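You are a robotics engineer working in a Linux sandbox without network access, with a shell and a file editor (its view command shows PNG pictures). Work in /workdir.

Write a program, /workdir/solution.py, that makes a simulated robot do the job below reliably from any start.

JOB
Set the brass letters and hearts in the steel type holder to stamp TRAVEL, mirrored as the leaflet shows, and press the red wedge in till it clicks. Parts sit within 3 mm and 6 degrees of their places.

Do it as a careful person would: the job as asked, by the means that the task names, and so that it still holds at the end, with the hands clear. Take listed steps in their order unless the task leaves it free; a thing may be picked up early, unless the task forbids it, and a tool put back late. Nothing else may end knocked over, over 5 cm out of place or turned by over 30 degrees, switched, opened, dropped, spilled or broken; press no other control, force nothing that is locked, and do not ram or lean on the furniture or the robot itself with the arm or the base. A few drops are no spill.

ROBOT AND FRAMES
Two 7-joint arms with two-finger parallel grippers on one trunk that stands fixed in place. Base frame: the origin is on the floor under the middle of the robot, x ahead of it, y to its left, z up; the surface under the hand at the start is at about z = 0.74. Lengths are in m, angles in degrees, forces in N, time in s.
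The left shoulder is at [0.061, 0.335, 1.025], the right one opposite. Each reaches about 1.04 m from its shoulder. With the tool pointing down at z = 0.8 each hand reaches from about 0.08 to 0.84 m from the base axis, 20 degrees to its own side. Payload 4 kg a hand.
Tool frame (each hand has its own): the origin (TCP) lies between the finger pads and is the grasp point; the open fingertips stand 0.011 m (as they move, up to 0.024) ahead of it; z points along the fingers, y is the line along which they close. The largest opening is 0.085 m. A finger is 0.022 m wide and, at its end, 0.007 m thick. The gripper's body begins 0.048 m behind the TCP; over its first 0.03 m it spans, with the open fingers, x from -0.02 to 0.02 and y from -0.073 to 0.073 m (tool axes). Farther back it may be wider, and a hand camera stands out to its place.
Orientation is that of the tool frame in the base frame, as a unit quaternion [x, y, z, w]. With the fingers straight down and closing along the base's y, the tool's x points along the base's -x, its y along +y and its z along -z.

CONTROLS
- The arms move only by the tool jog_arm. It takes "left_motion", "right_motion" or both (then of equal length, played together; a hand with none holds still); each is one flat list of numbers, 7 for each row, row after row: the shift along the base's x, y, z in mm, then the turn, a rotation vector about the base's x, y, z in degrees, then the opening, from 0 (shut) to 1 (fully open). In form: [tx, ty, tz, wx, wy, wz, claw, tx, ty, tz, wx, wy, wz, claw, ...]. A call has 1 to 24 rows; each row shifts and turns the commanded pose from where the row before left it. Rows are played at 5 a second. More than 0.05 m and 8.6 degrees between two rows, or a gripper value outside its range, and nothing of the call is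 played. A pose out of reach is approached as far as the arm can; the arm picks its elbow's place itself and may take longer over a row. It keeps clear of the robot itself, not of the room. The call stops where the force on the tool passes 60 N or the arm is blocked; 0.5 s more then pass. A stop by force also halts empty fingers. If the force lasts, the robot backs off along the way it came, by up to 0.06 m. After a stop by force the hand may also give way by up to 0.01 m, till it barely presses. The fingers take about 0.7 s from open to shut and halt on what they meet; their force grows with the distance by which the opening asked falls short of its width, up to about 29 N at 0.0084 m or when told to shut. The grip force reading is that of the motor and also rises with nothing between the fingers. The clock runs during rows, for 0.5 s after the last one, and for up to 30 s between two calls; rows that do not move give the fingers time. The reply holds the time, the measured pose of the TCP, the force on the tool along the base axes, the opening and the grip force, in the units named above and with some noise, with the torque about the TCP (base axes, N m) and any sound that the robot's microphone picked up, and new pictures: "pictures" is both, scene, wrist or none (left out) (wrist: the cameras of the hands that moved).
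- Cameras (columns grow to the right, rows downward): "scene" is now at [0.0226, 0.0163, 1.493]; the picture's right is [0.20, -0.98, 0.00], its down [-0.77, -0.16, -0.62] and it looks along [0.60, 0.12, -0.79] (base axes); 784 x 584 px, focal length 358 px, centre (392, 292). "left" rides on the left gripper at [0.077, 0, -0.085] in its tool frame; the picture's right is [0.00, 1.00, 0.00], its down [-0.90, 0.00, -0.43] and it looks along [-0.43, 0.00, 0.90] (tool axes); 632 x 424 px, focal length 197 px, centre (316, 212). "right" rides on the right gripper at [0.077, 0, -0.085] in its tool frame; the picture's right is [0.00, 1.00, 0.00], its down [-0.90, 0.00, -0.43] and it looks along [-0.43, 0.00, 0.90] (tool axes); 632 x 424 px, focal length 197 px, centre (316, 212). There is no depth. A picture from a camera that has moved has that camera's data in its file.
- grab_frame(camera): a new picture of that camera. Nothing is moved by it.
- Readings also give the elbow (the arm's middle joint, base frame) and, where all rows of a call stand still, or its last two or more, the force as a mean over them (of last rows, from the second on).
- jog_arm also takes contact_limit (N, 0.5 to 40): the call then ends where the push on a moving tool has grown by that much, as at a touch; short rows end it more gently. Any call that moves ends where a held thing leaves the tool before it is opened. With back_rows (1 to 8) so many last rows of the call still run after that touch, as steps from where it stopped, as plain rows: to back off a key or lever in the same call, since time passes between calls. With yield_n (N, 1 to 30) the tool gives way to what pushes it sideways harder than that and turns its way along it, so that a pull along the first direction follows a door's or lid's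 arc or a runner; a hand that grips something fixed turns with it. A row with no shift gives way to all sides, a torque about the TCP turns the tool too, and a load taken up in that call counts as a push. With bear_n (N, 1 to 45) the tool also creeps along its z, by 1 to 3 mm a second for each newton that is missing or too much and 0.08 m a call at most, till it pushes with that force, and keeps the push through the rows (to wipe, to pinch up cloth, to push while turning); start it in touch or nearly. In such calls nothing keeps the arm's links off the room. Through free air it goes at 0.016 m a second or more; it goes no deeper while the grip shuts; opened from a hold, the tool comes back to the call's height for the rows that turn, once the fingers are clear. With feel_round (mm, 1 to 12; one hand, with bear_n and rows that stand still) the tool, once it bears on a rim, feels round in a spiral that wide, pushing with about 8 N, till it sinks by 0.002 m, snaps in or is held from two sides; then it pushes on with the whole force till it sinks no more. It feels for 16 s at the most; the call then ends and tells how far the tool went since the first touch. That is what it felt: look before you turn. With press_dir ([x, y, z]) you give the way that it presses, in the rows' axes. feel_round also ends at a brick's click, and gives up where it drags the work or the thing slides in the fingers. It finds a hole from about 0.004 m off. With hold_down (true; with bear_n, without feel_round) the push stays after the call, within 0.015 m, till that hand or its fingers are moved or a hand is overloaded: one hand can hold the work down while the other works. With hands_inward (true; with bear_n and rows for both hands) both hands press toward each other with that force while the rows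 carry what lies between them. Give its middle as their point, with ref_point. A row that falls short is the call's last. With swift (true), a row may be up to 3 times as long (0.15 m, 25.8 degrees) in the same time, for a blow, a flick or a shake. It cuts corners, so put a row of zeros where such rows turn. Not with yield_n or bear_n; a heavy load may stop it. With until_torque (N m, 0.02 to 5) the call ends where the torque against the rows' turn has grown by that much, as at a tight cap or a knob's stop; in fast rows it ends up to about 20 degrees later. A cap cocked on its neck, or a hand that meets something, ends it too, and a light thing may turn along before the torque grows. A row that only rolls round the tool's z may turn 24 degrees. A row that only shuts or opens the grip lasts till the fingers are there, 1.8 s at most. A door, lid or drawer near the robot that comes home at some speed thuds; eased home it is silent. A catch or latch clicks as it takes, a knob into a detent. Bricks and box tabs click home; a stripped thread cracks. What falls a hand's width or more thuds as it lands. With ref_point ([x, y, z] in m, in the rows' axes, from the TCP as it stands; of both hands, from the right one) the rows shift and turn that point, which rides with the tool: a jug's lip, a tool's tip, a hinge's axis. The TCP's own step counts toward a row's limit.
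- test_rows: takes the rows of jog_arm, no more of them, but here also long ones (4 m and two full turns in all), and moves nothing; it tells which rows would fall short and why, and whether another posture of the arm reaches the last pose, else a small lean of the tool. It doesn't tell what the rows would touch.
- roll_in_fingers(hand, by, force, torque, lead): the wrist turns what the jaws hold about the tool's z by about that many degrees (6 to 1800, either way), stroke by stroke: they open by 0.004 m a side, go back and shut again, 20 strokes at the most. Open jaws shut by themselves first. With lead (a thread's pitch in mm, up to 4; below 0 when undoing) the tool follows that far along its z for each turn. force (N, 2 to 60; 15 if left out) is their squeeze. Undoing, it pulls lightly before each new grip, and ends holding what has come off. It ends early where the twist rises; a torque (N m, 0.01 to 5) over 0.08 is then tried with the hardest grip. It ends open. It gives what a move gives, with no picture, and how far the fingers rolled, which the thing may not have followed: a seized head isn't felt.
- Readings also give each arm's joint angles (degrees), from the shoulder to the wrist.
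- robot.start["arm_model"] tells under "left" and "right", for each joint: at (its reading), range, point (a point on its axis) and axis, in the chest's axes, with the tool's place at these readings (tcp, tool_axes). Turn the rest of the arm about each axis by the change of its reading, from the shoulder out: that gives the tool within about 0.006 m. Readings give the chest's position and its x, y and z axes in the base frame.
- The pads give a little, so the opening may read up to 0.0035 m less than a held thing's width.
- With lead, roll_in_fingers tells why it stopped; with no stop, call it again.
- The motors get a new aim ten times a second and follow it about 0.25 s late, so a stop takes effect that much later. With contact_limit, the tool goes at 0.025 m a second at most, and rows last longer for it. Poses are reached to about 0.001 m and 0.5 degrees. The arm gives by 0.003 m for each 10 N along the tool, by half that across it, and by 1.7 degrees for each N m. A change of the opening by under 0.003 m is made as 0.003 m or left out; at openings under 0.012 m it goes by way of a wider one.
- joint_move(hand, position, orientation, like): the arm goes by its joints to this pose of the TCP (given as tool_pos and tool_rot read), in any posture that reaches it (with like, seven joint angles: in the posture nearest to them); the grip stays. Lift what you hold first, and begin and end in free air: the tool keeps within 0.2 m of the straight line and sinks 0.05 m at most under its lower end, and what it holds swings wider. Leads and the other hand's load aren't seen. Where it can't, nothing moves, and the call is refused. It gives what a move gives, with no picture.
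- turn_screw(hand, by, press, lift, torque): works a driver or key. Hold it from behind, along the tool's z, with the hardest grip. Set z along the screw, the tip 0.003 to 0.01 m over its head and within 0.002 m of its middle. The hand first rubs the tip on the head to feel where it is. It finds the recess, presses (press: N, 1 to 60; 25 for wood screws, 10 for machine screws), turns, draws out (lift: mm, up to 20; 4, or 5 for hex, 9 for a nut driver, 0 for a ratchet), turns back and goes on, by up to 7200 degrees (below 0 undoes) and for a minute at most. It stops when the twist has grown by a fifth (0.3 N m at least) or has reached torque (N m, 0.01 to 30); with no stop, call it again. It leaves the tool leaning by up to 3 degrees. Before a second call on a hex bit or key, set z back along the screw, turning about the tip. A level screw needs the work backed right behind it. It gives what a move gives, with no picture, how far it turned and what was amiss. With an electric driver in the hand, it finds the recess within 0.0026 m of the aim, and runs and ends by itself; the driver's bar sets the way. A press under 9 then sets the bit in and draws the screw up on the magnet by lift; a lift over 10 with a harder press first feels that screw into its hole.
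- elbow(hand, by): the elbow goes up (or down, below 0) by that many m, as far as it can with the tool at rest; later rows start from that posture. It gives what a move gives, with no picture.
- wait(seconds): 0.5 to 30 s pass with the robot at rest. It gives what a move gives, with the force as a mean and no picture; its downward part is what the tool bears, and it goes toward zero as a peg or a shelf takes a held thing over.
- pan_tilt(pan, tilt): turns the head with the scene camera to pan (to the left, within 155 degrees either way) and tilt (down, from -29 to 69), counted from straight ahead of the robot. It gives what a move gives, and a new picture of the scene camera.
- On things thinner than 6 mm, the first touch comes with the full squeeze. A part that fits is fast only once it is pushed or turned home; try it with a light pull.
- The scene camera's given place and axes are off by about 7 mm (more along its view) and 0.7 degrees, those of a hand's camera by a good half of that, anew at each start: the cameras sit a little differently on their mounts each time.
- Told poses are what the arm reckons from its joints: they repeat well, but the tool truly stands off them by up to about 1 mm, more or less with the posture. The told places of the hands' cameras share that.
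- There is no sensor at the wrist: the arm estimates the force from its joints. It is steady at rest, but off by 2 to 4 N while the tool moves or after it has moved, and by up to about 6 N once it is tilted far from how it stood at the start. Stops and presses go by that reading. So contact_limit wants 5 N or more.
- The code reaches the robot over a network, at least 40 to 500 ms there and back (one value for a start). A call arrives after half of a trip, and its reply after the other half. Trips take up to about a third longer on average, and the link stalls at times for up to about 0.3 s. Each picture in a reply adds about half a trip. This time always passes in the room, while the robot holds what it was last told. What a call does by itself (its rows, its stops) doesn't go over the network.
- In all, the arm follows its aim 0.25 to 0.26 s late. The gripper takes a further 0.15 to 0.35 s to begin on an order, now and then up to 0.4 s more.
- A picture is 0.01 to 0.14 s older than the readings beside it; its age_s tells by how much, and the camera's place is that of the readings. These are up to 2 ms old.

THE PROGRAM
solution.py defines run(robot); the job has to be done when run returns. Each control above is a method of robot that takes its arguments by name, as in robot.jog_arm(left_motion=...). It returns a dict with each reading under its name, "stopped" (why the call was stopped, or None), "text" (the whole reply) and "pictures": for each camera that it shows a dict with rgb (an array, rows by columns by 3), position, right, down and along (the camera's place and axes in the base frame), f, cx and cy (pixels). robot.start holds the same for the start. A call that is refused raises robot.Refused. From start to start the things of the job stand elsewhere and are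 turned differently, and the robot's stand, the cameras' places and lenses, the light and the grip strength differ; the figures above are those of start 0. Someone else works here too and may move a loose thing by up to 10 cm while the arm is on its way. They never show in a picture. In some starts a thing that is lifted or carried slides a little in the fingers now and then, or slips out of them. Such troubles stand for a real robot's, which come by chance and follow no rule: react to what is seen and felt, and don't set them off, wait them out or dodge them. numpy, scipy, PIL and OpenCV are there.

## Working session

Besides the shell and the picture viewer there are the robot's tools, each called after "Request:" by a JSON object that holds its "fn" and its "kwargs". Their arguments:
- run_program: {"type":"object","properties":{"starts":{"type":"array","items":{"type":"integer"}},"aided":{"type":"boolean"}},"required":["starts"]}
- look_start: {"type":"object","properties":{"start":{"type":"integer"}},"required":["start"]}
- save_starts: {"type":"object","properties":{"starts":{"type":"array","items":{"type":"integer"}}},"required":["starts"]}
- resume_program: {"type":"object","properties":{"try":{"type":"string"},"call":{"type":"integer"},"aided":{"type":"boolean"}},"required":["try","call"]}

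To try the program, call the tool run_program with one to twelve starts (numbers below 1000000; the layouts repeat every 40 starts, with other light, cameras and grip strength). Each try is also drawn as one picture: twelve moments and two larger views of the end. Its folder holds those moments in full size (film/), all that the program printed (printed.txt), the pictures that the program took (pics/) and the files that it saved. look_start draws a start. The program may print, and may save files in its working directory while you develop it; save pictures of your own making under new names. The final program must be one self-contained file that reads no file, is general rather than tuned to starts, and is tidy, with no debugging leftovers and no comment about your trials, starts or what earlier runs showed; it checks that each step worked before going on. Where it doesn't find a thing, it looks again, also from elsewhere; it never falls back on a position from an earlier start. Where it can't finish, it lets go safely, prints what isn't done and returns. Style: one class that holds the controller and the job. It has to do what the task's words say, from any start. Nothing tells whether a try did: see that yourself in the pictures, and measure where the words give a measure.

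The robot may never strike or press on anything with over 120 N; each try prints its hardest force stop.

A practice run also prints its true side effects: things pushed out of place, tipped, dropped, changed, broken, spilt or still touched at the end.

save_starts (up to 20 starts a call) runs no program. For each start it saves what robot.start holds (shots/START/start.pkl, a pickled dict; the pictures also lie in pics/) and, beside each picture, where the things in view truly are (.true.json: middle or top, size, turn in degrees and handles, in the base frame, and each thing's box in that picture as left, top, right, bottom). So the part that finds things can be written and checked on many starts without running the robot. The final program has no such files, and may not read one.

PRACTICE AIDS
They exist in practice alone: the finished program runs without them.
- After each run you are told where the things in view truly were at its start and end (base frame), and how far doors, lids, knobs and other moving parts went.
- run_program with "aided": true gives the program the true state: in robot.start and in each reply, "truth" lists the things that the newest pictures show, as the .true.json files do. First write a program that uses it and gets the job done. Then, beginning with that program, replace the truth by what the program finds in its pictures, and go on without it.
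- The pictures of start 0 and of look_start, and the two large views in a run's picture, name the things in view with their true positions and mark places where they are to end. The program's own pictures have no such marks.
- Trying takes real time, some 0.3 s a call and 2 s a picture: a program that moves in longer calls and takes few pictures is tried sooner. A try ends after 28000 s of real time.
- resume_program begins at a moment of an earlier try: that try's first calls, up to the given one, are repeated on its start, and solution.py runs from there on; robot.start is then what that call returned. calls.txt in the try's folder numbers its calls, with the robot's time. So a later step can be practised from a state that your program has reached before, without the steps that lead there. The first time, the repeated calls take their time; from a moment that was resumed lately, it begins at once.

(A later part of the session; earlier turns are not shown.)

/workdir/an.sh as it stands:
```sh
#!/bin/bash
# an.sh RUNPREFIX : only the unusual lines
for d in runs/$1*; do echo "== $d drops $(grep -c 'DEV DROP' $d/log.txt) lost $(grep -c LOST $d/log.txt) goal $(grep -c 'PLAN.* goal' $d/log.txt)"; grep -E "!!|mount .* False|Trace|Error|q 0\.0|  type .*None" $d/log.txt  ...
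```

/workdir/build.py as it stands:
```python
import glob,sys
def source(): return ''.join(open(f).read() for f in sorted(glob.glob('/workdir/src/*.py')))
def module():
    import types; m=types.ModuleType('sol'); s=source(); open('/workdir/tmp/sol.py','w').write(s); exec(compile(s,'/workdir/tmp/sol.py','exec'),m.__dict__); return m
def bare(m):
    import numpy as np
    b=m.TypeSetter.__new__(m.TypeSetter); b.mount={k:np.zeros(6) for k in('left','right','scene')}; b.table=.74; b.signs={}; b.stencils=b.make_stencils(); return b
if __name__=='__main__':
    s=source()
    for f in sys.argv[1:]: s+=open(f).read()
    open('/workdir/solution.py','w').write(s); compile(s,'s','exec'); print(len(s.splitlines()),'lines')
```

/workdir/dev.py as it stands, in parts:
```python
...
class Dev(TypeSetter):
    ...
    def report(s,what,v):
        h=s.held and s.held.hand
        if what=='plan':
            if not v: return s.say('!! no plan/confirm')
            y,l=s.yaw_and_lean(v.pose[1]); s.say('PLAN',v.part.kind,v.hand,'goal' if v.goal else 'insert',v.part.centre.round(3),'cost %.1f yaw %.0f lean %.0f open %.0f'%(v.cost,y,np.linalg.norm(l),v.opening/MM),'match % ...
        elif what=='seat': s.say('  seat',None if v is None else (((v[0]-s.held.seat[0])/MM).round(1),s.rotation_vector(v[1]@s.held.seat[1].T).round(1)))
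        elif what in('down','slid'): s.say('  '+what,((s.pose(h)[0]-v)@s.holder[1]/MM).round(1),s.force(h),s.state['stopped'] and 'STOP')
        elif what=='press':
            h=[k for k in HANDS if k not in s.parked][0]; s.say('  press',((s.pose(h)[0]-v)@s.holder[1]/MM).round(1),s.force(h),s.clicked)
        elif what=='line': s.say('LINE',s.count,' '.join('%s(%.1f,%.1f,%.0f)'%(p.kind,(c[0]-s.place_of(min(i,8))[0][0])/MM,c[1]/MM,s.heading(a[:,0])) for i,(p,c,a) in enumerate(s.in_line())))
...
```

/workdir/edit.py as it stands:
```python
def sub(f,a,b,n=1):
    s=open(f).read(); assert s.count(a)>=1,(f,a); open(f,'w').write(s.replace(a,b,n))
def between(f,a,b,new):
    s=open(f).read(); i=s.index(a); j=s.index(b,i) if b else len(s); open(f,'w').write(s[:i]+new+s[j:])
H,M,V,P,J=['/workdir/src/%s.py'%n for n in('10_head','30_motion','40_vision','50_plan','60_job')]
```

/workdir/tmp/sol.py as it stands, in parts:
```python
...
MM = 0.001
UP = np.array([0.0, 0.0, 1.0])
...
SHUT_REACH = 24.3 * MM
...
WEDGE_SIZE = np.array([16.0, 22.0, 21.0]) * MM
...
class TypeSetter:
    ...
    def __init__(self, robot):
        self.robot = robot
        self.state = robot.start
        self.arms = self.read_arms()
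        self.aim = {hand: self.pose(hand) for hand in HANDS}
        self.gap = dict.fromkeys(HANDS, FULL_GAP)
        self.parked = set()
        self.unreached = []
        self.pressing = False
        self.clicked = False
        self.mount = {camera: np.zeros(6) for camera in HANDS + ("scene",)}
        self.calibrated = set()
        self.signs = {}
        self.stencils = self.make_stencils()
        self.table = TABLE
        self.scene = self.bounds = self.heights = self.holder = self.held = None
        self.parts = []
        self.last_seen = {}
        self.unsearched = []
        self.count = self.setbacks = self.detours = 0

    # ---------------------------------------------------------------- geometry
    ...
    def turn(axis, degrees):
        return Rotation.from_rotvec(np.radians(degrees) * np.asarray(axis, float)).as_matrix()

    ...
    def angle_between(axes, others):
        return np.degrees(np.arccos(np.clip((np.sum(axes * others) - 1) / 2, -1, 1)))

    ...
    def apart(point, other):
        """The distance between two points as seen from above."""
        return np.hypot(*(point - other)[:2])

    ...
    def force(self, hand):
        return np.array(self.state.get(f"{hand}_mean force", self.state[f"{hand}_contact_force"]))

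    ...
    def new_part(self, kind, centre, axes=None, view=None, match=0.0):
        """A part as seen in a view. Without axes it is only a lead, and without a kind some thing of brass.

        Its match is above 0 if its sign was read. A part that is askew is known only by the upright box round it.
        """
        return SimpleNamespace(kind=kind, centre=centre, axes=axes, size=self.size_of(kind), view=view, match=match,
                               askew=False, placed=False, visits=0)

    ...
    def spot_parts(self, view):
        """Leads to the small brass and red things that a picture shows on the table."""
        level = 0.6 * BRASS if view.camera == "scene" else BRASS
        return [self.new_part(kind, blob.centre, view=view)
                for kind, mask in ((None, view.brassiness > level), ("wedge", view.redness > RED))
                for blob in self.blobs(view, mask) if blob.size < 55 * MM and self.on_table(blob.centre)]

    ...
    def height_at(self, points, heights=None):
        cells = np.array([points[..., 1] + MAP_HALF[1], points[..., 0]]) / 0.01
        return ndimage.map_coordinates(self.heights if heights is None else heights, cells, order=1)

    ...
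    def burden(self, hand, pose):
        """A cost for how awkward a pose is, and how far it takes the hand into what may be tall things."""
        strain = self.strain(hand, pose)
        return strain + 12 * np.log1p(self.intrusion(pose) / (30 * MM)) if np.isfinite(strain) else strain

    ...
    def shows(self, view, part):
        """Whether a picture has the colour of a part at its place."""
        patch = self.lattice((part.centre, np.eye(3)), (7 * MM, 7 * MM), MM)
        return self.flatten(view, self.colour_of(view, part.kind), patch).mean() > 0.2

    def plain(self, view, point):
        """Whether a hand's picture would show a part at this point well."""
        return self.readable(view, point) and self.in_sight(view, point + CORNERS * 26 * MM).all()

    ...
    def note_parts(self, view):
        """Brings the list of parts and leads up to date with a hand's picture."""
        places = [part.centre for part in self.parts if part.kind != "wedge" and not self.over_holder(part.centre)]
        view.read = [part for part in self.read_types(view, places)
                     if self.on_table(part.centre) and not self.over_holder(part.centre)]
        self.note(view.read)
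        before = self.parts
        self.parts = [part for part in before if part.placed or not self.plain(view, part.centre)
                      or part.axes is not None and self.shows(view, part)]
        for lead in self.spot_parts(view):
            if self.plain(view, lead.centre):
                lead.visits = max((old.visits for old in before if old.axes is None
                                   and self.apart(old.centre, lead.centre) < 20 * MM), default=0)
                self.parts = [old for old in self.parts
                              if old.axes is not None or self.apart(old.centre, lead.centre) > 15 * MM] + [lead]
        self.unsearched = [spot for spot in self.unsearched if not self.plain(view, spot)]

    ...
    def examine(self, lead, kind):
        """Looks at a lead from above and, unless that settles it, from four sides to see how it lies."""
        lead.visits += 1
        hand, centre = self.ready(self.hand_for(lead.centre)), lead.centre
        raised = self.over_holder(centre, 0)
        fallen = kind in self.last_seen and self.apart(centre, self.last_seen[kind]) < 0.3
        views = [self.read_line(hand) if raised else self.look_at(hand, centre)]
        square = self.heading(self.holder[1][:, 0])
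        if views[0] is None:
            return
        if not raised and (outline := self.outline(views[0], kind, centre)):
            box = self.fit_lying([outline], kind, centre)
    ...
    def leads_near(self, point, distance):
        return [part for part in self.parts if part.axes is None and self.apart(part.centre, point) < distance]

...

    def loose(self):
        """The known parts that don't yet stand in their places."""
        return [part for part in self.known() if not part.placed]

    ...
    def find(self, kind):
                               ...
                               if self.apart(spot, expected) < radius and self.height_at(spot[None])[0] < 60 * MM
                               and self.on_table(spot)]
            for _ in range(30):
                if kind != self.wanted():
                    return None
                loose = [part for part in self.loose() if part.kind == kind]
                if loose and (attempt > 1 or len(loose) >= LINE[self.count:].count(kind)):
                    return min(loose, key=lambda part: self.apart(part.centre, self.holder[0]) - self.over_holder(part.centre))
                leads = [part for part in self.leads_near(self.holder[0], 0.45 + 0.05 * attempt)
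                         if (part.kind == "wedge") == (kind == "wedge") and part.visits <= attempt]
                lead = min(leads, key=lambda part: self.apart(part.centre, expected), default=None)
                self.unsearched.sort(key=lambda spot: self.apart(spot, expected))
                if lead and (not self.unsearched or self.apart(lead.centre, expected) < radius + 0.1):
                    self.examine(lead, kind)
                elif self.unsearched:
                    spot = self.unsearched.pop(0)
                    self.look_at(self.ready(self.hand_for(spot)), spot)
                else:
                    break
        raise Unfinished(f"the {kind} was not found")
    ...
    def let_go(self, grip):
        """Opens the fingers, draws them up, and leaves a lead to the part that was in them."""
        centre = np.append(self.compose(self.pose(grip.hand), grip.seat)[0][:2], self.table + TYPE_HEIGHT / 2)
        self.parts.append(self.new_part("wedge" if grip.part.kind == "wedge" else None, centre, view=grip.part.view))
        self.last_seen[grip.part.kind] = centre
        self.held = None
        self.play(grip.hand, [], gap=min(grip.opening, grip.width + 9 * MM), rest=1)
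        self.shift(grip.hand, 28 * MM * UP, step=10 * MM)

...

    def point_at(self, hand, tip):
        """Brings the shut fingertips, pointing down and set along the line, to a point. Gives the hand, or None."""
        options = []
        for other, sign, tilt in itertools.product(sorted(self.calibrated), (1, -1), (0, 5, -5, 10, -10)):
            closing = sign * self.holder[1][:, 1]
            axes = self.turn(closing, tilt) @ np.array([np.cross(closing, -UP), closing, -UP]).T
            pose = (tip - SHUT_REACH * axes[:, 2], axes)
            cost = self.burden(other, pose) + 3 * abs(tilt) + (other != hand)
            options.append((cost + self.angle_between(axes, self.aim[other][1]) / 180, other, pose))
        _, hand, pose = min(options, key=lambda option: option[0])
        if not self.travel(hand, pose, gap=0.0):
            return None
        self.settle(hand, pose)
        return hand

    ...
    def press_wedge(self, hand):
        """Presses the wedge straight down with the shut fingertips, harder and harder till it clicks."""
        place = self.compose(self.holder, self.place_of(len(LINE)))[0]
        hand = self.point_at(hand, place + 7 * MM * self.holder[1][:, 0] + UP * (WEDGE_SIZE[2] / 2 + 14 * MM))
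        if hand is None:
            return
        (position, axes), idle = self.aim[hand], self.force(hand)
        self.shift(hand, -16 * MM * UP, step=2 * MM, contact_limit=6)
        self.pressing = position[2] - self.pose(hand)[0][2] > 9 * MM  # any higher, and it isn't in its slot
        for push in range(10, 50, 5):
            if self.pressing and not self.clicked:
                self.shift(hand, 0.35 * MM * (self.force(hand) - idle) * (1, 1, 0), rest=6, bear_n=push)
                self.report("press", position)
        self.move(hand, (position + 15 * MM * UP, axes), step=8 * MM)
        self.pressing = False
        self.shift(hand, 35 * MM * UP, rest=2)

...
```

```bash
cd /workdir; cat > /tmp/e4.py <<'X'
from edit import *
sub(V,', placed=False, visits=0)',', placed=False)')
sub(M,'        self.unsearched = []\n','        self.unsearched = []\n        self.examined = []\n')
between(P,'        before = self.parts\n','        self.unsearched = [spot for spot in self.unsearched if not self.plain','''        self.parts = [part for part in self.parts if part.placed or not self.plain(view, part.centre)
                      or part.axes is not None and self.shows(view, part)]
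        for lead in self.spot_parts(view):
            if self.plain(view, lead.centre):
                self.parts = [old for old in self.parts
                              if old.axes is not None or self.apart(old.centre, lead.centre) > 15 * MM] + [lead]
''')
sub(P,'        lead.visits += 1\n','        self.examined.append((kind == "wedge", lead.centre))\n')
between(P,'''                leads = [part for part in self.leads_near(self.holder[0]''','''                self.unsearched.sort(''','''                lead = self.best_lead(kind, expected, attempt)
''')
sub(P,'''    def loose(self):''','''    def best_lead(self, kind, expected, attempt):
        """The lead of a kind's colour that is nearest to where it is expected, and that this attempt hasn't tried."""
        red = kind == "wedge"
        tried = [point for was_red, point in self.examined if was_red == red]
        leads = [lead for lead in self.leads_near(self.holder[0], 0.45 + 0.05 * attempt) if (lead.kind == "wedge") == red
                 and sum(self.apart(lead.centre, point) < 18 * MM for point in tried) <= attempt]
        return min(leads, default=None,
                   key=lambda lead: self.apart(lead.centre, expected) + self.height_at(lead.centre[None])[0])

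    def loose(self):''')
sub(J,'''        self.last_seen[grip.part.kind] = centre
''','''        self.last_seen[grip.part.kind] = centre
        self.examined = [entry for entry in self.examined if self.apart(entry[1], centre) > 0.15]
''')
between(J,'    def point_at(','        _, hand, pose = min(options','''    def point_at(self, hand, tip, shy=0.0):
        """Brings the shut fingertips, pointing down and set along the line, to a point. Gives the hand, or None.

        Where they have to lean so that their edge toward the handle is the lowest, they go farther from it by shy.
        """
        options = []
        forward, across = self.holder[1].T[:2]
        for other, sign, tilt in itertools.product(sorted(self.calibrated), (1, -1), (0, 5, -5, 10, -10, 15, -15)):
            axes = self.turn(across, tilt) @ np.array([np.cross(sign * across, -UP), sign * across, -UP]).T
            pose = (tip + shy * (tilt < 0) * forward - SHUT_REACH * axes[:, 2], axes)
            cost = self.burden(other, pose) + abs(tilt) + (other != hand)
            options.append((cost + self.angle_between(axes, self.aim[other][1]) / 180, other, pose))
''')
sub(J,'''        hand = self.point_at(hand, place + 7 * MM * self.holder[1][:, 0] + UP * (WEDGE_SIZE[2] / 2 + 14 * MM))
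''','''        tip = place + 7.5 * MM * self.holder[1][:, 0] + UP * (WEDGE_SIZE[2] / 2 + 14 * MM)
        hand = self.point_at(hand, tip, shy=6 * MM)  # a push on its side toward the line would jam it
''')
sub('dev.py',"s.force(h),s.clicked)","s.force(h),s.clicked,(s.pose(h)[1][:,2]@s.holder[1])[:2].round(2))")
X
python /tmp/e4.py; python - <<'X'
import numpy as np
from scipy.spatial.transform import Rotation as R
print(R.from_rotvec([0,-10,0],degrees=True).apply([0,0,-1]))
X
python build.py dev.py
```

```text
[ 0.17364818  0.         -0.98480775]
1627 lines
```

Request:
{"fn": "run_program", "kwargs": {"starts": [46,19,20,22,23,24,25,26,27,28,29,30], "aided": true}}

```text
start 46: the simulator could not run this start; take another

start 19: the program ran to its end; ended at 770 s after 356 calls; force stops 0; side effects: none; picture: runs/023_start19/film.png
truly, at the start (base frame, m): brass heart middle [0.731, 0.279, 0.752], turned -5.0 degrees; letter l type middle [0.454, 0.216, 0.752], turned -74.0 degrees; letter e type middle [0.452, -0.073, 0.752], turned 28.0 degrees; letter v type middle [0.678, 0.056, 0.752], turned 67.0 degrees; letter a type middle [0.666, -0.198, 0.752], turned -60.0 degrees; letter r type middle [0.633, 0.31, 0.752], turned 66.0 degrees; letter t type middle [0.555, -0.151, 0.752], turned -98.0 degrees; brass heart middle [0.509, 0.083, 0.752], turned 130.0 degrees; locking wedge middle [0.449, 0.27, 0.748], turned -44.0 degrees; letter k type middle [0.605, -0.14, 0.752], turned -88.0 degrees; corner post middle [0.6, -0.38, 0.798], turned -90.0 degrees; letter f type middle [0.705, -0.07, 0.752], turned -93.0 degrees; corner post middle [0.66, -0.38, 0.798], turned -90.0 degrees; letter y type middle [0.717,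 0.23, 0.752], turned -86.0 degrees; steel type holder middle [0.61, 0.068, 0.749], turned -90.0 degrees; letter p type middle [0.717, 0.11, 0.752], turned -88.0 degrees
truly, at the end (base frame, m): brass heart middle [0.609, -0.023, 0.76], turned -90.0 degrees; letter l type middle [0.609, 0.085, 0.76], turned -90.0 degrees; letter e type middle [0.609, 0.068, 0.76], turned -90.0 degrees; letter v type middle [0.609, 0.05, 0.76], turned -90.0 degrees; letter a type middle [0.609, 0.03, 0.76], turned -90.0 degrees; letter r type middle [0.609, 0.01, 0.76], turned -90.0 degrees; letter t type middle [0.609, -0.007, 0.76], turned -90.0 degrees; brass heart middle [0.609, 0.101, 0.76], turned -90.0 degrees; locking wedge middle [0.609, -0.04, 0.759], turned 90.0 degrees; brass candle cup middle [0.405, 0.496, 0.752], turned 180.0 degrees; brass candle cup middle [0.405, 0.568, 0.752], turned 180.0 degrees; brass candle cup middle [0.465, 0.532, 0.752], turned 180.0 degrees; brass candle cup middle [0.405, 0.64, 0.752], turned 180.0 degrees; brass candle cup middle [0.465, 0.604, 0.752], turned 180.0 degrees; heart figure middle [0.57, 0.5, 0.769], turned -90.0 degrees; five figure middle [0.57, 0.568, 0.776], turned -90.0 degrees
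TRAVEL is set, and the wedge has clicked. 8
pics 72 cpu 101

start 20: the program ran to its end; ended at 1167 s after 552 calls; force stops 0; side effects: none; picture: runs/023_start20/film.png
truly, at the start (base frame, m): brass heart middle [0.583, 0.398, 0.752], turned 94.0 degrees; letter l type middle [0.66, 0.107, 0.752], turned 102.0 degrees; letter e type middle [0.48, -0.229, 0.752], turned -17.0 degrees; letter v type middle [0.554, 0.344, 0.752], turned -65.0 degrees; letter a type middle [0.625, -0.131, 0.752], turned 167.0 degrees; letter r type middle [0.37, 0.217, 0.752], turned -68.0 degrees; letter t type middle [0.542, -0.149, 0.752], turned -117.0 degrees; brass heart middle [0.457, -0.11, 0.752], turned -66.0 degrees; locking wedge middle [0.682, 0.44, 0.748], turned -67.0 degrees; corner post middle [0.55, -0.28, 0.798], turned -90.0 degrees; corner post middle [0.61, -0.28, 0.798], turned -90.0 degrees; letter y type middle [0.667, 0.33, 0.752], turned -86.0 degrees; corner post middle [0.55, -0.34, 0.798], turned -90.0 degrees; birthday candle middle [0.625, 0.59, 0.785], turned 180.0 degrees; heart figure middle [0.52, 0.6, 0.769], turned -90.0 degrees; corner post middle [0.61, -0.34, 0.798], turned -90.0 degrees
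truly, at the end (base frame, m): brass heart middle [0.56, 0.201, 0.76], turned -90.0 degrees; letter l type middle [0.56, 0.185, 0.76], turned -90.0 degrees; letter e type middle [0.56, 0.168, 0.76], turned -90.0 degrees; letter v type middle [0.56, 0.15, 0.76], turned -90.0 degrees; letter a type middle [0.56, 0.129, 0.76], turned -90.0 degrees; letter r type middle [0.561, 0.11, 0.76], turned -90.0 degrees; letter t type middle [0.56, 0.093, 0.76], turned -90.0 degrees; brass heart middle [0.561, 0.077, 0.76], turned -89.0 degrees; locking wedge middle [0.56, 0.059, 0.759], turned -90.0 degrees; brass candle cup middle [0.355, 0.596, 0.752], turned 180.0 degrees; brass candle cup middle [0.415, 0.632, 0.752], turned 180.0 degrees; brass candle cup middle [0.355, 0.668, 0.752], turned 180.0 degrees; heart figure middle [0.52, 0.6, 0.769], turned -90.0 degrees; brass candle cup middle [0.415, 0.704, 0.752], turned 180.0 degrees; five figure middle [0.52, 0.668, 0.776], turned -90.0 degrees; brass candle cup middle [0.355, 0.74, 0.752], turned 180.0 degrees
TRAVEL is set, and the wedge has clicked. 8
pics 105 cpu 107

start 22: the program ran to its end; ended at 122 s after 34 calls; force stops 0; side effects: none; picture: runs/023_start22/film.png
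truly, at the start (base frame, m): brass heart middle [0.535, -0.11, 0.752], turned -132.0 degrees; letter l type middle [0.676, -0.08, 0.752], turned 123.0 degrees; letter e type middle [0.739, -0.063, 0.752], turned 16.0 degrees; letter v type middle [0.773, 0.15, 0.752], turned -86.0 degrees; letter a type middle [0.726, -0.165, 0.752], turned 125.0 degrees; letter r type middle [0.457, 0.123, 0.752], turned -109.0 degrees; letter t type middle [0.752, -0.294, 0.752], turned 94.0 degrees; brass heart middle [0.761, -0.244, 0.752], turned 44.0 degrees; locking wedge middle [0.512, 0.071, 0.748], turned 47.0 degrees; corner post middle [0.6, -0.43, 0.798], turned -90.0 degrees; letter y type middle [0.717, 0.18, 0.752], turned -86.0 degrees; steel type holder middle [0.61, 0.018, 0.749], turned -90.0 degrees; letter p type middle [0.717, 0.06, 0.752], turned -88.0 degrees; corner post middle [0.6, -0.49, 0.798], turned -90.0 degrees; corner post middle [0.66, -0.43, 0.798], turned -90.0 degrees; heart figure middle [0.57, 0.45, 0.769], turned -90.0 degrees
truly, at the end (base frame, m): brass heart middle [0.535, -0.11, 0.752], turned -132.0 degrees; letter l type middle [0.676, -0.08, 0.752], turned 123.0 degrees; letter e type middle [0.739, -0.063, 0.752], turned 16.0 degrees; letter v type middle [0.773, 0.15, 0.752], turned -86.0 degrees; letter a type middle [0.726, -0.165, 0.752], turned 125.0 degrees; letter r type middle [0.457, 0.123, 0.752], turned -109.0 degrees; letter t type middle [0.752, -0.294, 0.752], turned 94.0 degrees; brass heart middle [0.761, -0.244, 0.752], turned 44.0 degrees; locking wedge middle [0.512, 0.071, 0.748], turned 47.0 degrees; steel type holder middle [0.61, 0.018, 0.749], turned -90.0 degrees; letter k type middle [0.605, -0.19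, 0.752], turned -88.0 degrees; letter f type middle [0.705, -0.12, 0.752], turned -93.0 degrees; letter p type middle [0.717, 0.06, 0.752], turned -88.0 degrees; brass candle cup middle [0.405, 0.518, 0.752], turned 180.0 degrees; brass candle cup middle [0.405, 0.59, 0.752], turned 180.0 degrees; brass candle cup middle [0.405, 0.446, 0.752], turned 180.0 degrees
Not finished: it found no way there; nothing moved.
pics 4 cpu 3

start 23: the program ran to its end; ended at 716 s after 314 calls; force stops 0; side effects: none; picture: runs/023_start23/film.png
truly, at the start (base frame, m): brass heart middle [0.618, -0.08, 0.752], turned -54.0 degrees; letter l type middle [0.593, 0.167, 0.752], turned -162.0 degrees; letter e type middle [0.613, -0.197, 0.752], turned 138.0 degrees; letter v type middle [0.7, -0.039, 0.752], turned 139.0 degrees; letter a type middle [0.577, -0.321, 0.752], turned 106.0 degrees; letter r type middle [0.366, 0.039, 0.752], turned -68.0 degrees; letter t type middle [0.439, -0.141, 0.752], turned 53.0 degrees; brass heart middle [0.553, -0.399, 0.752], turned 56.0 degrees; locking wedge middle [0.5, -0.079, 0.748], turned 176.0 degrees; corner post middle [0.55, -0.48, 0.798], turned -90.0 degrees; corner post middle [0.61, -0.48, 0.798], turned -90.0 degrees; corner post middle [0.55, -0.54, 0.798], turned -90.0 degrees; corner post middle [0.61, -0.54, 0.798], turned -90.0 degrees; post holder middle [0.58, -0.51, 0.75], turned -90.0 degrees; letter y type middle [0.667, 0.13, 0.752], turned -86.0 degrees; letter p type middle [0.667, 0.01, 0.752], turned -88.0 degrees
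truly, at the end (base frame, m): brass heart middle [0.56, 0.001, 0.76], turned -90.0 degrees; letter l type middle [0.56, -0.015, 0.76], turned -90.0 degrees; letter e type middle [0.56, -0.032, 0.76], turned -90.0 degrees; letter v type middle [0.56, -0.05, 0.76], turned -90.0 degrees; letter a type middle [0.56, -0.071, 0.76], turned -90.0 degrees; letter r type middle [0.561, -0.09, 0.76], turned -90.0 degrees; letter t type middle [0.561, -0.107, 0.76], turned -90.0 degrees; brass heart middle [0.561, -0.123, 0.76], turned -90.0 degrees; locking wedge middle [0.56, -0.141, 0.759], turned -90.0 degrees; brass candle cup middle [0.355, 0.54, 0.752], turned 180.0 degrees; brass candle cup middle [0.355, 0.468, 0.752], turned 180.0 degrees; brass candle cup middle [0.415, 0.504, 0.752], turned 180.0 degrees; brass candle cup middle [0.415, 0.432, 0.752], turned 180.0 degrees; brass candle cup middle [0.355, 0.396, 0.752], turned 180.0 degrees; flower figure middle [0.52, 0.536, 0.773], turned -90.0 degrees; five figure middle [0.52, 0.468, 0.776], turned -90.0 degrees
TRAVEL is set, and the wedge has clicked. 8
pics 60 cpu 84

start 24: the program ran to its end; ended at 707 s after 315 calls; force stops 0; side effects: none; picture: runs/023_start24/film.png
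truly, at the start (base frame, m): brass heart middle [0.632, 0.288, 0.752], turned -83.0 degrees; letter l type middle [0.498, 0.094, 0.752], turned 136.0 degrees; letter e type middle [0.536, -0.254, 0.752], turned 49.0 degrees; letter v type middle [0.656, 0.16, 0.752], turned -62.0 degrees; letter a type middle [0.679, 0.015, 0.752], turned 147.0 degrees; letter r type middle [0.759, 0.044, 0.752], turned 64.0 degrees; letter t type middle [0.621, -0.105, 0.752], turned -111.0 degrees; brass heart middle [0.615, -0.036, 0.752], turned 171.0 degrees; locking wedge middle [0.428, -0.032, 0.748], turned -35.0 degrees; letter k type middle [0.555, -0.14, 0.752], turned -88.0 degrees; corner post middle [0.55, -0.38, 0.798], turned -90.0 degrees; corner post middle [0.61, -0.38, 0.798], turned -90.0 degrees; corner post middle [0.55, -0.44, 0.798], turned -90.0 degrees; letter f type middle [0.655, -0.07, 0.752], turned -93.0 degrees; corner post middle [0.61, -0.44, 0.798], turned -90.0 degrees; post holder middle [0.58, -0.41, 0.75], turned -90.0 degrees
truly, at the end (base frame, m): brass heart middle [0.56, -0.023, 0.76], turned -89.0 degrees; letter l type middle [0.56, 0.084, 0.76], turned -90.0 degrees; letter e type middle [0.561, 0.068, 0.76], turned -90.0 degrees; letter v type middle [0.56, 0.049, 0.76], turned -90.0 degrees; letter a type middle [0.56, 0.029, 0.76], turned -90.0 degrees; letter r type middle [0.56, 0.01, 0.76], turned -90.0 degrees; letter t type middle [0.56, -0.008, 0.76], turned -89.0 degrees; brass heart middle [0.56, 0.101, 0.76], turned -90.0 degrees; locking wedge middle [0.56, -0.041, 0.759], turned -90.0 degrees; brass candle cup middle [0.355, 0.496, 0.752], turned 180.0 degrees; brass candle cup middle [0.355, 0.568, 0.752],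 turned 180.0 degrees; brass candle cup middle [0.415, 0.532, 0.752], turned 180.0 degrees; brass candle cup middle [0.415, 0.604, 0.752], turned 180.0 degrees; brass candle cup middle [0.355, 0.64, 0.752], turned 180.0 degrees; heart figure middle [0.52, 0.5, 0.769], turned -90.0 degrees; five figure middle [0.52, 0.568, 0.776], turned -90.0 degrees
TRAVEL is set, and the wedge has clicked. 8
pics 60 cpu 86

start 25: the program ran to its end; ended at 1001 s after 479 calls; force stops 0; side effects: none; picture: runs/023_start25/film.png
truly, at the start (base frame, m): brass heart middle [0.651, 0.272, 0.752], turned 32.0 degrees; letter l type middle [0.532, -0.142, 0.752], turned 175.0 degrees; letter e type middle [0.708, -0.383, 0.752], turned -18.0 degrees; letter v type middle [0.749, 0.235, 0.752], turned -9.0 degrees; letter a type middle [0.662, -0.296, 0.752], turned -70.0 degrees; letter r type middle [0.545, 0.144, 0.752], turned 145.0 degrees; letter t type middle [0.535, -0.194, 0.752], turned 111.0 degrees; brass heart middle [0.737, -0.106, 0.752], turned -110.0 degrees; locking wedge middle [0.676, 0.086, 0.748], turned -178.0 degrees; corner post middle [0.6, -0.48, 0.798], turned -90.0 degrees; corner post middle [0.66, -0.48, 0.798], turned -90.0 degrees; corner post middle [0.6, -0.54, 0.798], turned -90.0 degrees; letter k type middle [0.605, -0.24, 0.752], turned -88.0 degrees; corner post middle [0.66, -0.54, 0.798], turned -90.0 degrees; post holder middle [0.63, -0.51, 0.75], turned -90.0 degrees; star panel middle [0.775, -0.458, 0.789], turned -90.0 degrees
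truly, at the end (base frame, m): brass heart middle [0.61, -0.123, 0.76], turned -89.0 degrees; letter l type middle [0.61, -0.015, 0.76], turned -90.0 degrees; letter e type middle [0.61, -0.031, 0.76], turned -90.0 degrees; letter v type middle [0.61, -0.05, 0.76], turned -90.0 degrees; letter a type middle [0.61, -0.07, 0.76], turned -90.0 degrees; letter r type middle [0.61, -0.089, 0.76], turned -90.0 degrees; letter t type middle [0.61, -0.107, 0.76], turned -90.0 degrees; brass heart middle [0.61, 0.001, 0.76], turned -90.0 degrees; locking wedge middle [0.61, -0.14, 0.759], turned 91.0 degrees; brass candle cup middle [0.405, 0.54, 0.752], turned -180.0 degrees; brass candle cup middle [0.405, 0.468, 0.752], turned -180.0 degrees; brass candle cup middle [0.465, 0.504, 0.752], turned -180.0 degrees; brass candle cup middle [0.405, 0.396, 0.752], turned -180.0 degrees; brass candle cup middle [0.465, 0.432, 0.752], turned -180.0 degrees; flower figure middle [0.57, 0.536, 0.773], turned -90.0 degrees; five figure middle [0.57, 0.468, 0.776], turned -90.0 degrees
TRAVEL is set, and the wedge has clicked. 8
pics 96 cpu 98

start 26: the program ran to its end; ended at 890 s after 419 calls; force stops 0; side effects: none; picture: runs/023_start26/film.png
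truly, at the start (base frame, m): brass heart middle [0.758, -0.037, 0.752], turned 176.0 degrees; letter l type middle [0.787, 0.28, 0.752], turned -147.0 degrees; letter e type middle [0.742, -0.227, 0.752], turned -166.0 degrees; letter v type middle [0.497, 0.066, 0.752], turned -70.0 degrees; letter a type middle [0.726, -0.13, 0.752], turned -81.0 degrees; letter r type middle [0.563, 0.312, 0.752], turned 129.0 degrees; letter t type middle [0.705, 0.184, 0.752], turned 119.0 degrees; brass heart middle [0.748, 0.023, 0.752], turned 75.0 degrees; locking wedge middle [0.668, 0.036, 0.748], turned 26.0 degrees; steel type holder middle [0.61, 0.068, 0.749], turned -90.0 degrees; letter k type middle [0.605, -0.14, 0.752], turned -88.0 degrees; letter y type middle [0.717, 0.23, 0.752], turned -86.0 degrees; corner post middle [0.6, -0.38, 0.798], turned -90.0 degrees; letter p type middle [0.717, 0.11, 0.752], turned -88.0 degrees; corner post middle [0.66, -0.38, 0.798], turned -90.0 degrees; letter f type middle [0.705, -0.07, 0.752], turned -93.0 degrees
truly, at the end (base frame, m): brass heart middle [0.61, -0.023, 0.76], turned -90.0 degrees; letter l type middle [0.61, 0.085, 0.76], turned -90.0 degrees; letter e type middle [0.61, 0.068, 0.76], turned -90.0 degrees; letter v type middle [0.61, 0.05, 0.76], turned -90.0 degrees; letter a type middle [0.61, 0.03, 0.76], turned -90.0 degrees; letter r type middle [0.61, 0.01, 0.76], turned -90.0 degrees; letter t type middle [0.61, -0.007, 0.76], turned -90.0 degrees; brass heart middle [0.61, 0.101, 0.76], turned -90.0 degrees; locking wedge middle [0.61, -0.04, 0.759], turned -90.0 degrees; brass candle cup middle [0.405, 0.496, 0.752], turned 180.0 degrees; brass candle cup middle [0.405, 0.568, 0.752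], turned 180.0 degrees; brass candle cup middle [0.465, 0.532, 0.752], turned 180.0 degrees; brass candle cup middle [0.405, 0.64, 0.752], turned 180.0 degrees; brass candle cup middle [0.465, 0.604, 0.752], turned 180.0 degrees; heart figure middle [0.57, 0.5, 0.769], turned -90.0 degrees; five figure middle [0.57, 0.568, 0.776], turned -90.0 degrees
TRAVEL is set, and the wedge has clicked. 8
pics 86 cpu 106

start 27: the program ran to its end; ended at 819 s after 386 calls; force stops 0; side effects: none; picture: runs/023_start27/film.png
truly, at the start (base frame, m): brass heart middle [0.574, 0.39, 0.752], turned -160.0 degrees; letter l type middle [0.751, 0.456, 0.752], turned 117.0 degrees; letter e type middle [0.645, 0.09, 0.752], turned 170.0 degrees; letter v type middle [0.718, 0.14, 0.752], turned -24.0 degrees; letter a type middle [0.465, 0.214, 0.752], turned 103.0 degrees; letter r type middle [0.652, 0.287, 0.752], turned -126.0 degrees; letter t type middle [0.51, -0.175, 0.752], turned 174.0 degrees; brass heart middle [0.499, -0.104, 0.752], turned -26.0 degrees; locking wedge middle [0.475, 0.108, 0.748], turned -175.0 degrees; corner post middle [0.55, -0.28, 0.798], turned -90.0 degrees; letter k type middle [0.555, -0.04, 0.752], turned -88.0 degrees; corner post middle [0.61, -0.28, 0.798], turned -90.0 degrees; corner post middle [0.55, -0.34, 0.798], turned -90.0 degrees; corner post middle [0.61, -0.34, 0.798], turned -90.0 degrees; post holder middle [0.58, -0.31, 0.75], turned -90.0 degrees; star panel middle [0.725, -0.258, 0.789], turned -90.0 degrees
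truly, at the end (base frame, m): brass heart middle [0.559, 0.077, 0.76], turned -90.0 degrees; letter l type middle [0.56, 0.185, 0.76], turned -90.0 degrees; letter e type middle [0.56, 0.168, 0.76], turned -90.0 degrees; letter v type middle [0.56, 0.15, 0.76], turned -90.0 degrees; letter a type middle [0.56, 0.13, 0.76], turned -90.0 degrees; letter r type middle [0.56, 0.11, 0.76], turned -90.0 degrees; letter t type middle [0.56, 0.093, 0.76], turned -90.0 degrees; brass heart middle [0.56, 0.201, 0.76], turned -90.0 degrees; locking wedge middle [0.56, 0.06, 0.759], turned 90.0 degrees; brass candle cup middle [0.355, 0.596, 0.752], turned 180.0 degrees; brass candle cup middle [0.415, 0.632, 0.752], turned 180.0 degrees; brass candle cup middle [0.355, 0.668, 0.752], turned 180.0 degrees; heart figure middle [0.52, 0.6, 0.769], turned -90.0 degrees; brass candle cup middle [0.415, 0.704, 0.752], turned 180.0 degrees; five figure middle [0.52, 0.668, 0.776], turned -90.0 degrees; brass candle cup middle [0.355, 0.74, 0.752], turned 180.0 degrees
TRAVEL is set, and the wedge has clicked. 8
pics 73 cpu 96

start 28: the program ran to its end; ended at 736 s after 309 calls; force stops 0; side effects: none; picture: runs/023_start28/film.png
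truly, at the start (base frame, m): brass heart middle [0.698, -0.025, 0.752], turned -147.0 degrees; letter l type middle [0.643, 0.137, 0.752], turned -98.0 degrees; letter e type middle [0.448, 0.199, 0.752], turned -87.0 degrees; letter v type middle [0.675, 0.272, 0.752], turned -107.0 degrees; letter a type middle [0.452, 0.153, 0.752], turned 41.0 degrees; letter r type middle [0.64, 0.069, 0.752], turned 101.0 degrees; letter t type middle [0.585, -0.161, 0.752], turned 4.0 degrees; brass heart middle [0.728, 0.065, 0.752], turned 169.0 degrees; locking wedge middle [0.573, 0.362, 0.748], turned -56.0 degrees; letter y type middle [0.667, 0.33, 0.752], turned -86.0 degrees; letter p type middle [0.667, 0.21, 0.752], turned -88.0 degrees; steel type holder middle [0.56, 0.168, 0.749], turned -90.0 degrees; birthday candle middle [0.625, 0.59, 0.785], turned 180.0 degrees; heart figure middle [0.52, 0.6, 0.769], turned -90.0 degrees; letter k type middle [0.555, -0.04, 0.752], turned -88.0 degrees; letter f type middle [0.655, 0.03, 0.752], turned -93.0 degrees
truly, at the end (base frame, m): brass heart middle [0.56, 0.077, 0.76], turned -90.0 degrees; letter l type middle [0.56, 0.185, 0.76], turned -90.0 degrees; letter e type middle [0.56, 0.168, 0.76], turned -90.0 degrees; letter v type middle [0.56, 0.15, 0.76], turned -90.0 degrees; letter a type middle [0.56, 0.129, 0.76], turned -90.0 degrees; letter r type middle [0.56, 0.11, 0.76], turned -90.0 degrees; letter t type middle [0.56, 0.093, 0.76], turned -90.0 degrees; brass heart middle [0.561, 0.201, 0.76], turned -90.0 degrees; locking wedge middle [0.56, 0.06, 0.759], turned 90.0 degrees; brass candle cup middle [0.355, 0.596, 0.752], turned 180.0 degrees; brass candle cup middle [0.415, 0.632, 0.752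], turned 180.0 degrees; brass candle cup middle [0.355, 0.668, 0.752], turned 180.0 degrees; heart figure middle [0.52, 0.6, 0.769], turned -90.0 degrees; brass candle cup middle [0.415, 0.704, 0.752], turned 180.0 degrees; five figure middle [0.52, 0.668, 0.776], turned -90.0 degrees; brass candle cup middle [0.355, 0.74, 0.752], turned 180.0 degrees
TRAVEL is set, and the wedge has clicked. 8
pics 63 cpu 85

start 29: the program did not end by itself; ended at 432 s after 235 calls; force stops 0; side effects: wj type a is still touched; picture: runs/023_start29/film.png
truly, at the start (base frame, m): brass heart middle [0.755, 0.326, 0.752], turned -94.0 degrees; letter l type middle [0.678, 0.257, 0.752], turned 9.0 degrees; letter e type middle [0.434, 0.099, 0.752], turned 92.0 degrees; letter v type middle [0.482, 0.423, 0.752], turned -137.0 degrees; letter a type middle [0.5, 0.236, 0.752], turned -34.0 degrees; letter r type middle [0.43, 0.326, 0.752], turned 11.0 degrees; letter t type middle [0.648, -0.041, 0.752], turned 94.0 degrees; brass heart middle [0.717, 0.046, 0.752], turned 93.0 degrees; locking wedge middle [0.553, -0.196, 0.748], turned 175.0 degrees; steel type holder middle [0.56, 0.168, 0.749], turned -90.0 degrees; corner post middle [0.55, -0.28, 0.798], turned -90.0 degrees; letter y type middle [0.667, 0.33, 0.752], turned -86.0 degrees; letter k type middle [0.555, -0.04, 0.752], turned -88.0 degrees; letter p type middle [0.667, 0.21, 0.752], turned -88.0 degrees; corner post middle [0.61, -0.28, 0.798], turned -90.0 degrees; corner post middle [0.55, -0.34, 0.798], turned -90.0 degrees
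truly, at the end (base frame, m): brass heart middle [0.755, 0.326, 0.752], turned -94.0 degrees; letter l type middle [0.559, 0.185, 0.76], turned -90.0 degrees; letter e type middle [0.559, 0.168, 0.76], turned -90.0 degrees; letter v type middle [0.559, 0.15, 0.76], turned -89.0 degrees; letter a type middle [0.559, 0.126, 0.787], turned -89.0 degrees; letter r type middle [0.43, 0.326, 0.752], turned 11.0 degrees; letter t type middle [0.648, -0.041, 0.752], turned 94.0 degrees; brass heart middle [0.559, 0.201, 0.76], turned -90.0 degrees; locking wedge middle [0.553, -0.196, 0.748], turned 175.0 degrees; steel type holder middle [0.559, 0.168, 0.749], turned -90.0 degrees; letter f type middle [0.655, 0.03, 0.752], turned -93.0 degrees; letter p type middle [0.667, 0.21, 0.752], turned -88.0 degrees; letter k type middle [0.555, -0.04, 0.752], turned -88.0 degrees; letter y type middle [0.667, 0.33, 0.752], turned -86.0 degrees; leaflet middle [0.885, 0.068, 0.873], turned -98.0 degrees; corner post middle [0.55, -0.34, 0.798], turned -90.0 degrees

start 30: the program ran to its end; ended at 637 s after 305 calls; force stops 0; side effects: none; picture: runs/023_start30/film.png
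truly, at the start (base frame, m): brass heart middle [0.501, 0.082, 0.752], turned -146.0 degrees; letter l type middle [0.484, 0.041, 0.752], turned -107.0 degrees; letter e type middle [0.519, -0.232, 0.752], turned 74.0 degrees; letter v type middle [0.428, 0.218, 0.752], turned 56.0 degrees; letter a type middle [0.368, -0.012, 0.752], turned -159.0 degrees; letter r type middle [0.493, 0.221, 0.752], turned -18.0 degrees; letter t type middle [0.637, -0.231, 0.752], turned -112.0 degrees; brass heart middle [0.695, 0.121, 0.752], turned -89.0 degrees; locking wedge middle [0.672, 0.056, 0.748], turned 25.0 degrees; corner post middle [0.55, -0.33, 0.798], turned -90.0 degrees; corner post middle [0.55, -0.39, 0.798], turned -90.0 degrees; corner post middle [0.61, -0.33, 0.798], turned -90.0 degrees; corner post middle [0.61, -0.39, 0.798], turned -90.0 degrees; steel type holder middle [0.56, 0.118, 0.749], turned -90.0 degrees; post holder middle [0.58, -0.36, 0.75], turned -90.0 degrees; letter p type middle [0.667, 0.16, 0.752], turned -88.0 degrees
truly, at the end (base frame, m): brass heart middle [0.56, 0.151, 0.76], turned -90.0 degrees; letter l type middle [0.56, 0.135, 0.76], turned -90.0 degrees; letter e type middle [0.561, 0.118, 0.76], turned -90.0 degrees; letter v type middle [0.561, 0.1, 0.76], turned -90.0 degrees; letter a type middle [0.56, 0.079, 0.76], turned -90.0 degrees; letter r type middle [0.56, 0.06, 0.76], turned -90.0 degrees; letter t type middle [0.56, 0.043, 0.76], turned -90.0 degrees; brass heart middle [0.561, 0.027, 0.76], turned -90.0 degrees; locking wedge middle [0.561, 0.009, 0.759], turned -90.0 degrees; brass candle cup middle [0.355, 0.546, 0.752], turned 180.0 degrees; brass candle cup middle [0.355, 0.618, 0.752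], turned 180.0 degrees; brass candle cup middle [0.415, 0.582, 0.752], turned 180.0 degrees; brass candle cup middle [0.415, 0.654, 0.752], turned 180.0 degrees; heart figure middle [0.52, 0.55, 0.769], turned -90.0 degrees; brass candle cup middle [0.355, 0.69, 0.752], turned 180.0 degrees; five figure middle [0.52, 0.618, 0.776], turned -90.0 degrees
TRAVEL is set, and the wedge has clicked. 8
pics 55 cpu 92
```

```bash
cd /workdir; ./an.sh 023 | cut -c1-220 | head -100; ls runs/023_start29 runs/023_start22
```

```text
== runs/023_start19 drops 0 lost 1 goal 2
 66.5 mount right False 8 [0. 0. 0. 0. 0. 0.]
 431.6 !! TAKE FAILED None 0.0308
 758.9 !! play right False None [ 0.2 0.4 -19.2] [11.5, 58.3, -38.1, 61.3, 33.8, 70.8, 43.7] 0.0
== runs/023_start20 drops 0 lost 7 goal 8
 148.3 !! TAKE FAILED None 0.0309
1157.2 !! play left False None [ 0.3 0.5 -13.2] [42.6, 47.5, 26.4, 76.3, -22.2, 61.0, -103.3] 0.0
== runs/023_start22 drops 0 lost 0 goal 0
 3.1 !! TWISTED [121.8, -36.4, 81.8, 92.9, 36.0, 92.5, 139.8]
 12.8 !! play right False None [ -9.2 -34.2 58.1] [175.2, -72.0, 93.0, 93.1, 72.1, 85.6, 22.4] 0.0
 12.8 !! TWISTED [175.2, -72.0, 93.0, 93.1, 72.1, 85.6, 22.4]
 24.1 !! TWISTED [166.3, -56.6, 124.5, 85.9, 50.0, 64.4, 57.3]
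 33.4 !! TWISTED [168.7, -40.9, 141.0, 106.0, 35.1, 45.9, -26.6]
 45.6 !! play right False None [-2.2 -6.2 0.4] [175.3, -67.7, 93.0, 83.3, 67.5, 89.8, -145.9] 0.04
 45.6 !! TWISTED [175.3, -67.7, 93.0, 83.3, 67.5, 89.8, -145.9]
 59.9 !! TWISTED [175.3, -53.7, 111.0, 89.5, 51.3, 73.4, -117.2]
 74.2 !! play right False None [-16.7 -37.2 17.9] [175.3, -77.0, 90.3, 76.4, 76.8, 92.6, -129.7] 0.04
 74.2 !! TWISTED [175.3, -77.0, 90.3, 76.4, 76.8, 92.6, -129.7]
 89.6 !! play right False None [ -5.1 -14.8 9.7] [175.4, -75.1, 93.9, 80.0, 74.4, 89.0, -115.6] 0.04
 89.6 !! TWISTED [175.4, -75.1, 93.9, 80.0, 74.4, 89.0, -115.6]
 103.9 !! play right False None [-1.4 -7.8 7.1] [175.3, -77.7, 90.5, 83.2, 85.7, 85.3, -137.5] 0.04
 103.9 !! TWISTED [175.3, -77.7, 90.5, 83.2, 85.7, 85.3, -137.5]
== runs/023_start23 drops 0 lost 1 goal 1
 201.8 !! TAKE FAILED None 0.0307
 706.0 !! play right False None [ -0.4 0.3 -13. ] [-0.5, 47.5, -37.3, 83.9, 31.5, 59.0, 46.1] 0.0
== runs/023_start24 drops 0 lost 0 goal 2
 31.1 mount left False 8 [0. 0. 0. 0. 0. 0.]
 696.1 !! play left False None [ 0.1 0.7 -21.4] [19.8, 60.4, -43.0, 59.7, 38.3, 72.3, 31.7] 0.0
== runs/023_start25 drops 0 lost 2 goal 7
 990.8 !! play right False None [ -0.1 0.3 -13.9] [21.6, 47.1, 6.2, 73.2, -5.3, 60.1, -104.9] 0.0
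== runs/023_start26 drops 0 lost 2 goal 4
 33.8 mount left False 5 [0. 0. 0. 0. 0. 0.]
 879.6 !! play right False None [ -1. -0.1 -14.4] [11.3, 58.0, -38.7, 61.3, 33.8, 71.0, 43.1] 0.0
== runs/023_start27 drops 0 lost 4 goal 4
 39.4 mount left False 7 [0. 0. 0. 0. 0. 0.]
 174.8 !! carve L 5 [0.548 0.138 0.752] [22., 28., 24.], 0.76, -90, err, 0, 0, 2, 172, tilt, 0
 358.5 !! TAKE FAILED None 0.0308
 376.1 !! TAKE FAILED None 0.0308
 809.6 !! play left False None [-0.1 0.6 -9.5] [8.2, 52.9, -42.1, 74.3, 35.7, 65.8, 36.8] 0.0
== runs/023_start28 drops 0 lost 0 goal 1
 33.6 mount left False 6 [0. 0. 0. 0. 0. 0.]
 725.7 !! play left False None [ 0.2 0.1 -9.8] [38.4, 46.3, 18.3, 75.7, -15.2, 60.3, -107.7] 0.0
== runs/023_start29 drops 0 lost 2 goal 3
 38.1 mount left False 6 [0. 0. 0. 0. 0. 0.]
 122.1 !! no plan/confirm
 191.1 !! TAKE FAILED None 0.0226
== runs/023_start30 drops 0 lost 0 goal 2
 554.7 !! play left False None [ 0.3 0.4 -17.8] [23.6, 51.6, -19.9, 67.9, 17.5, 63.4, 45.5] 0.0
== runs/023_start46 drops 0 lost 0 goal 2
runs/023_start22:
calls.txt
film
film.png
log.txt
pics
printed.txt
solution.py
views.pkl

runs/023_start29:
calls.txt
film
film.png
log.txt
pics
printed.txt
solution.py
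```

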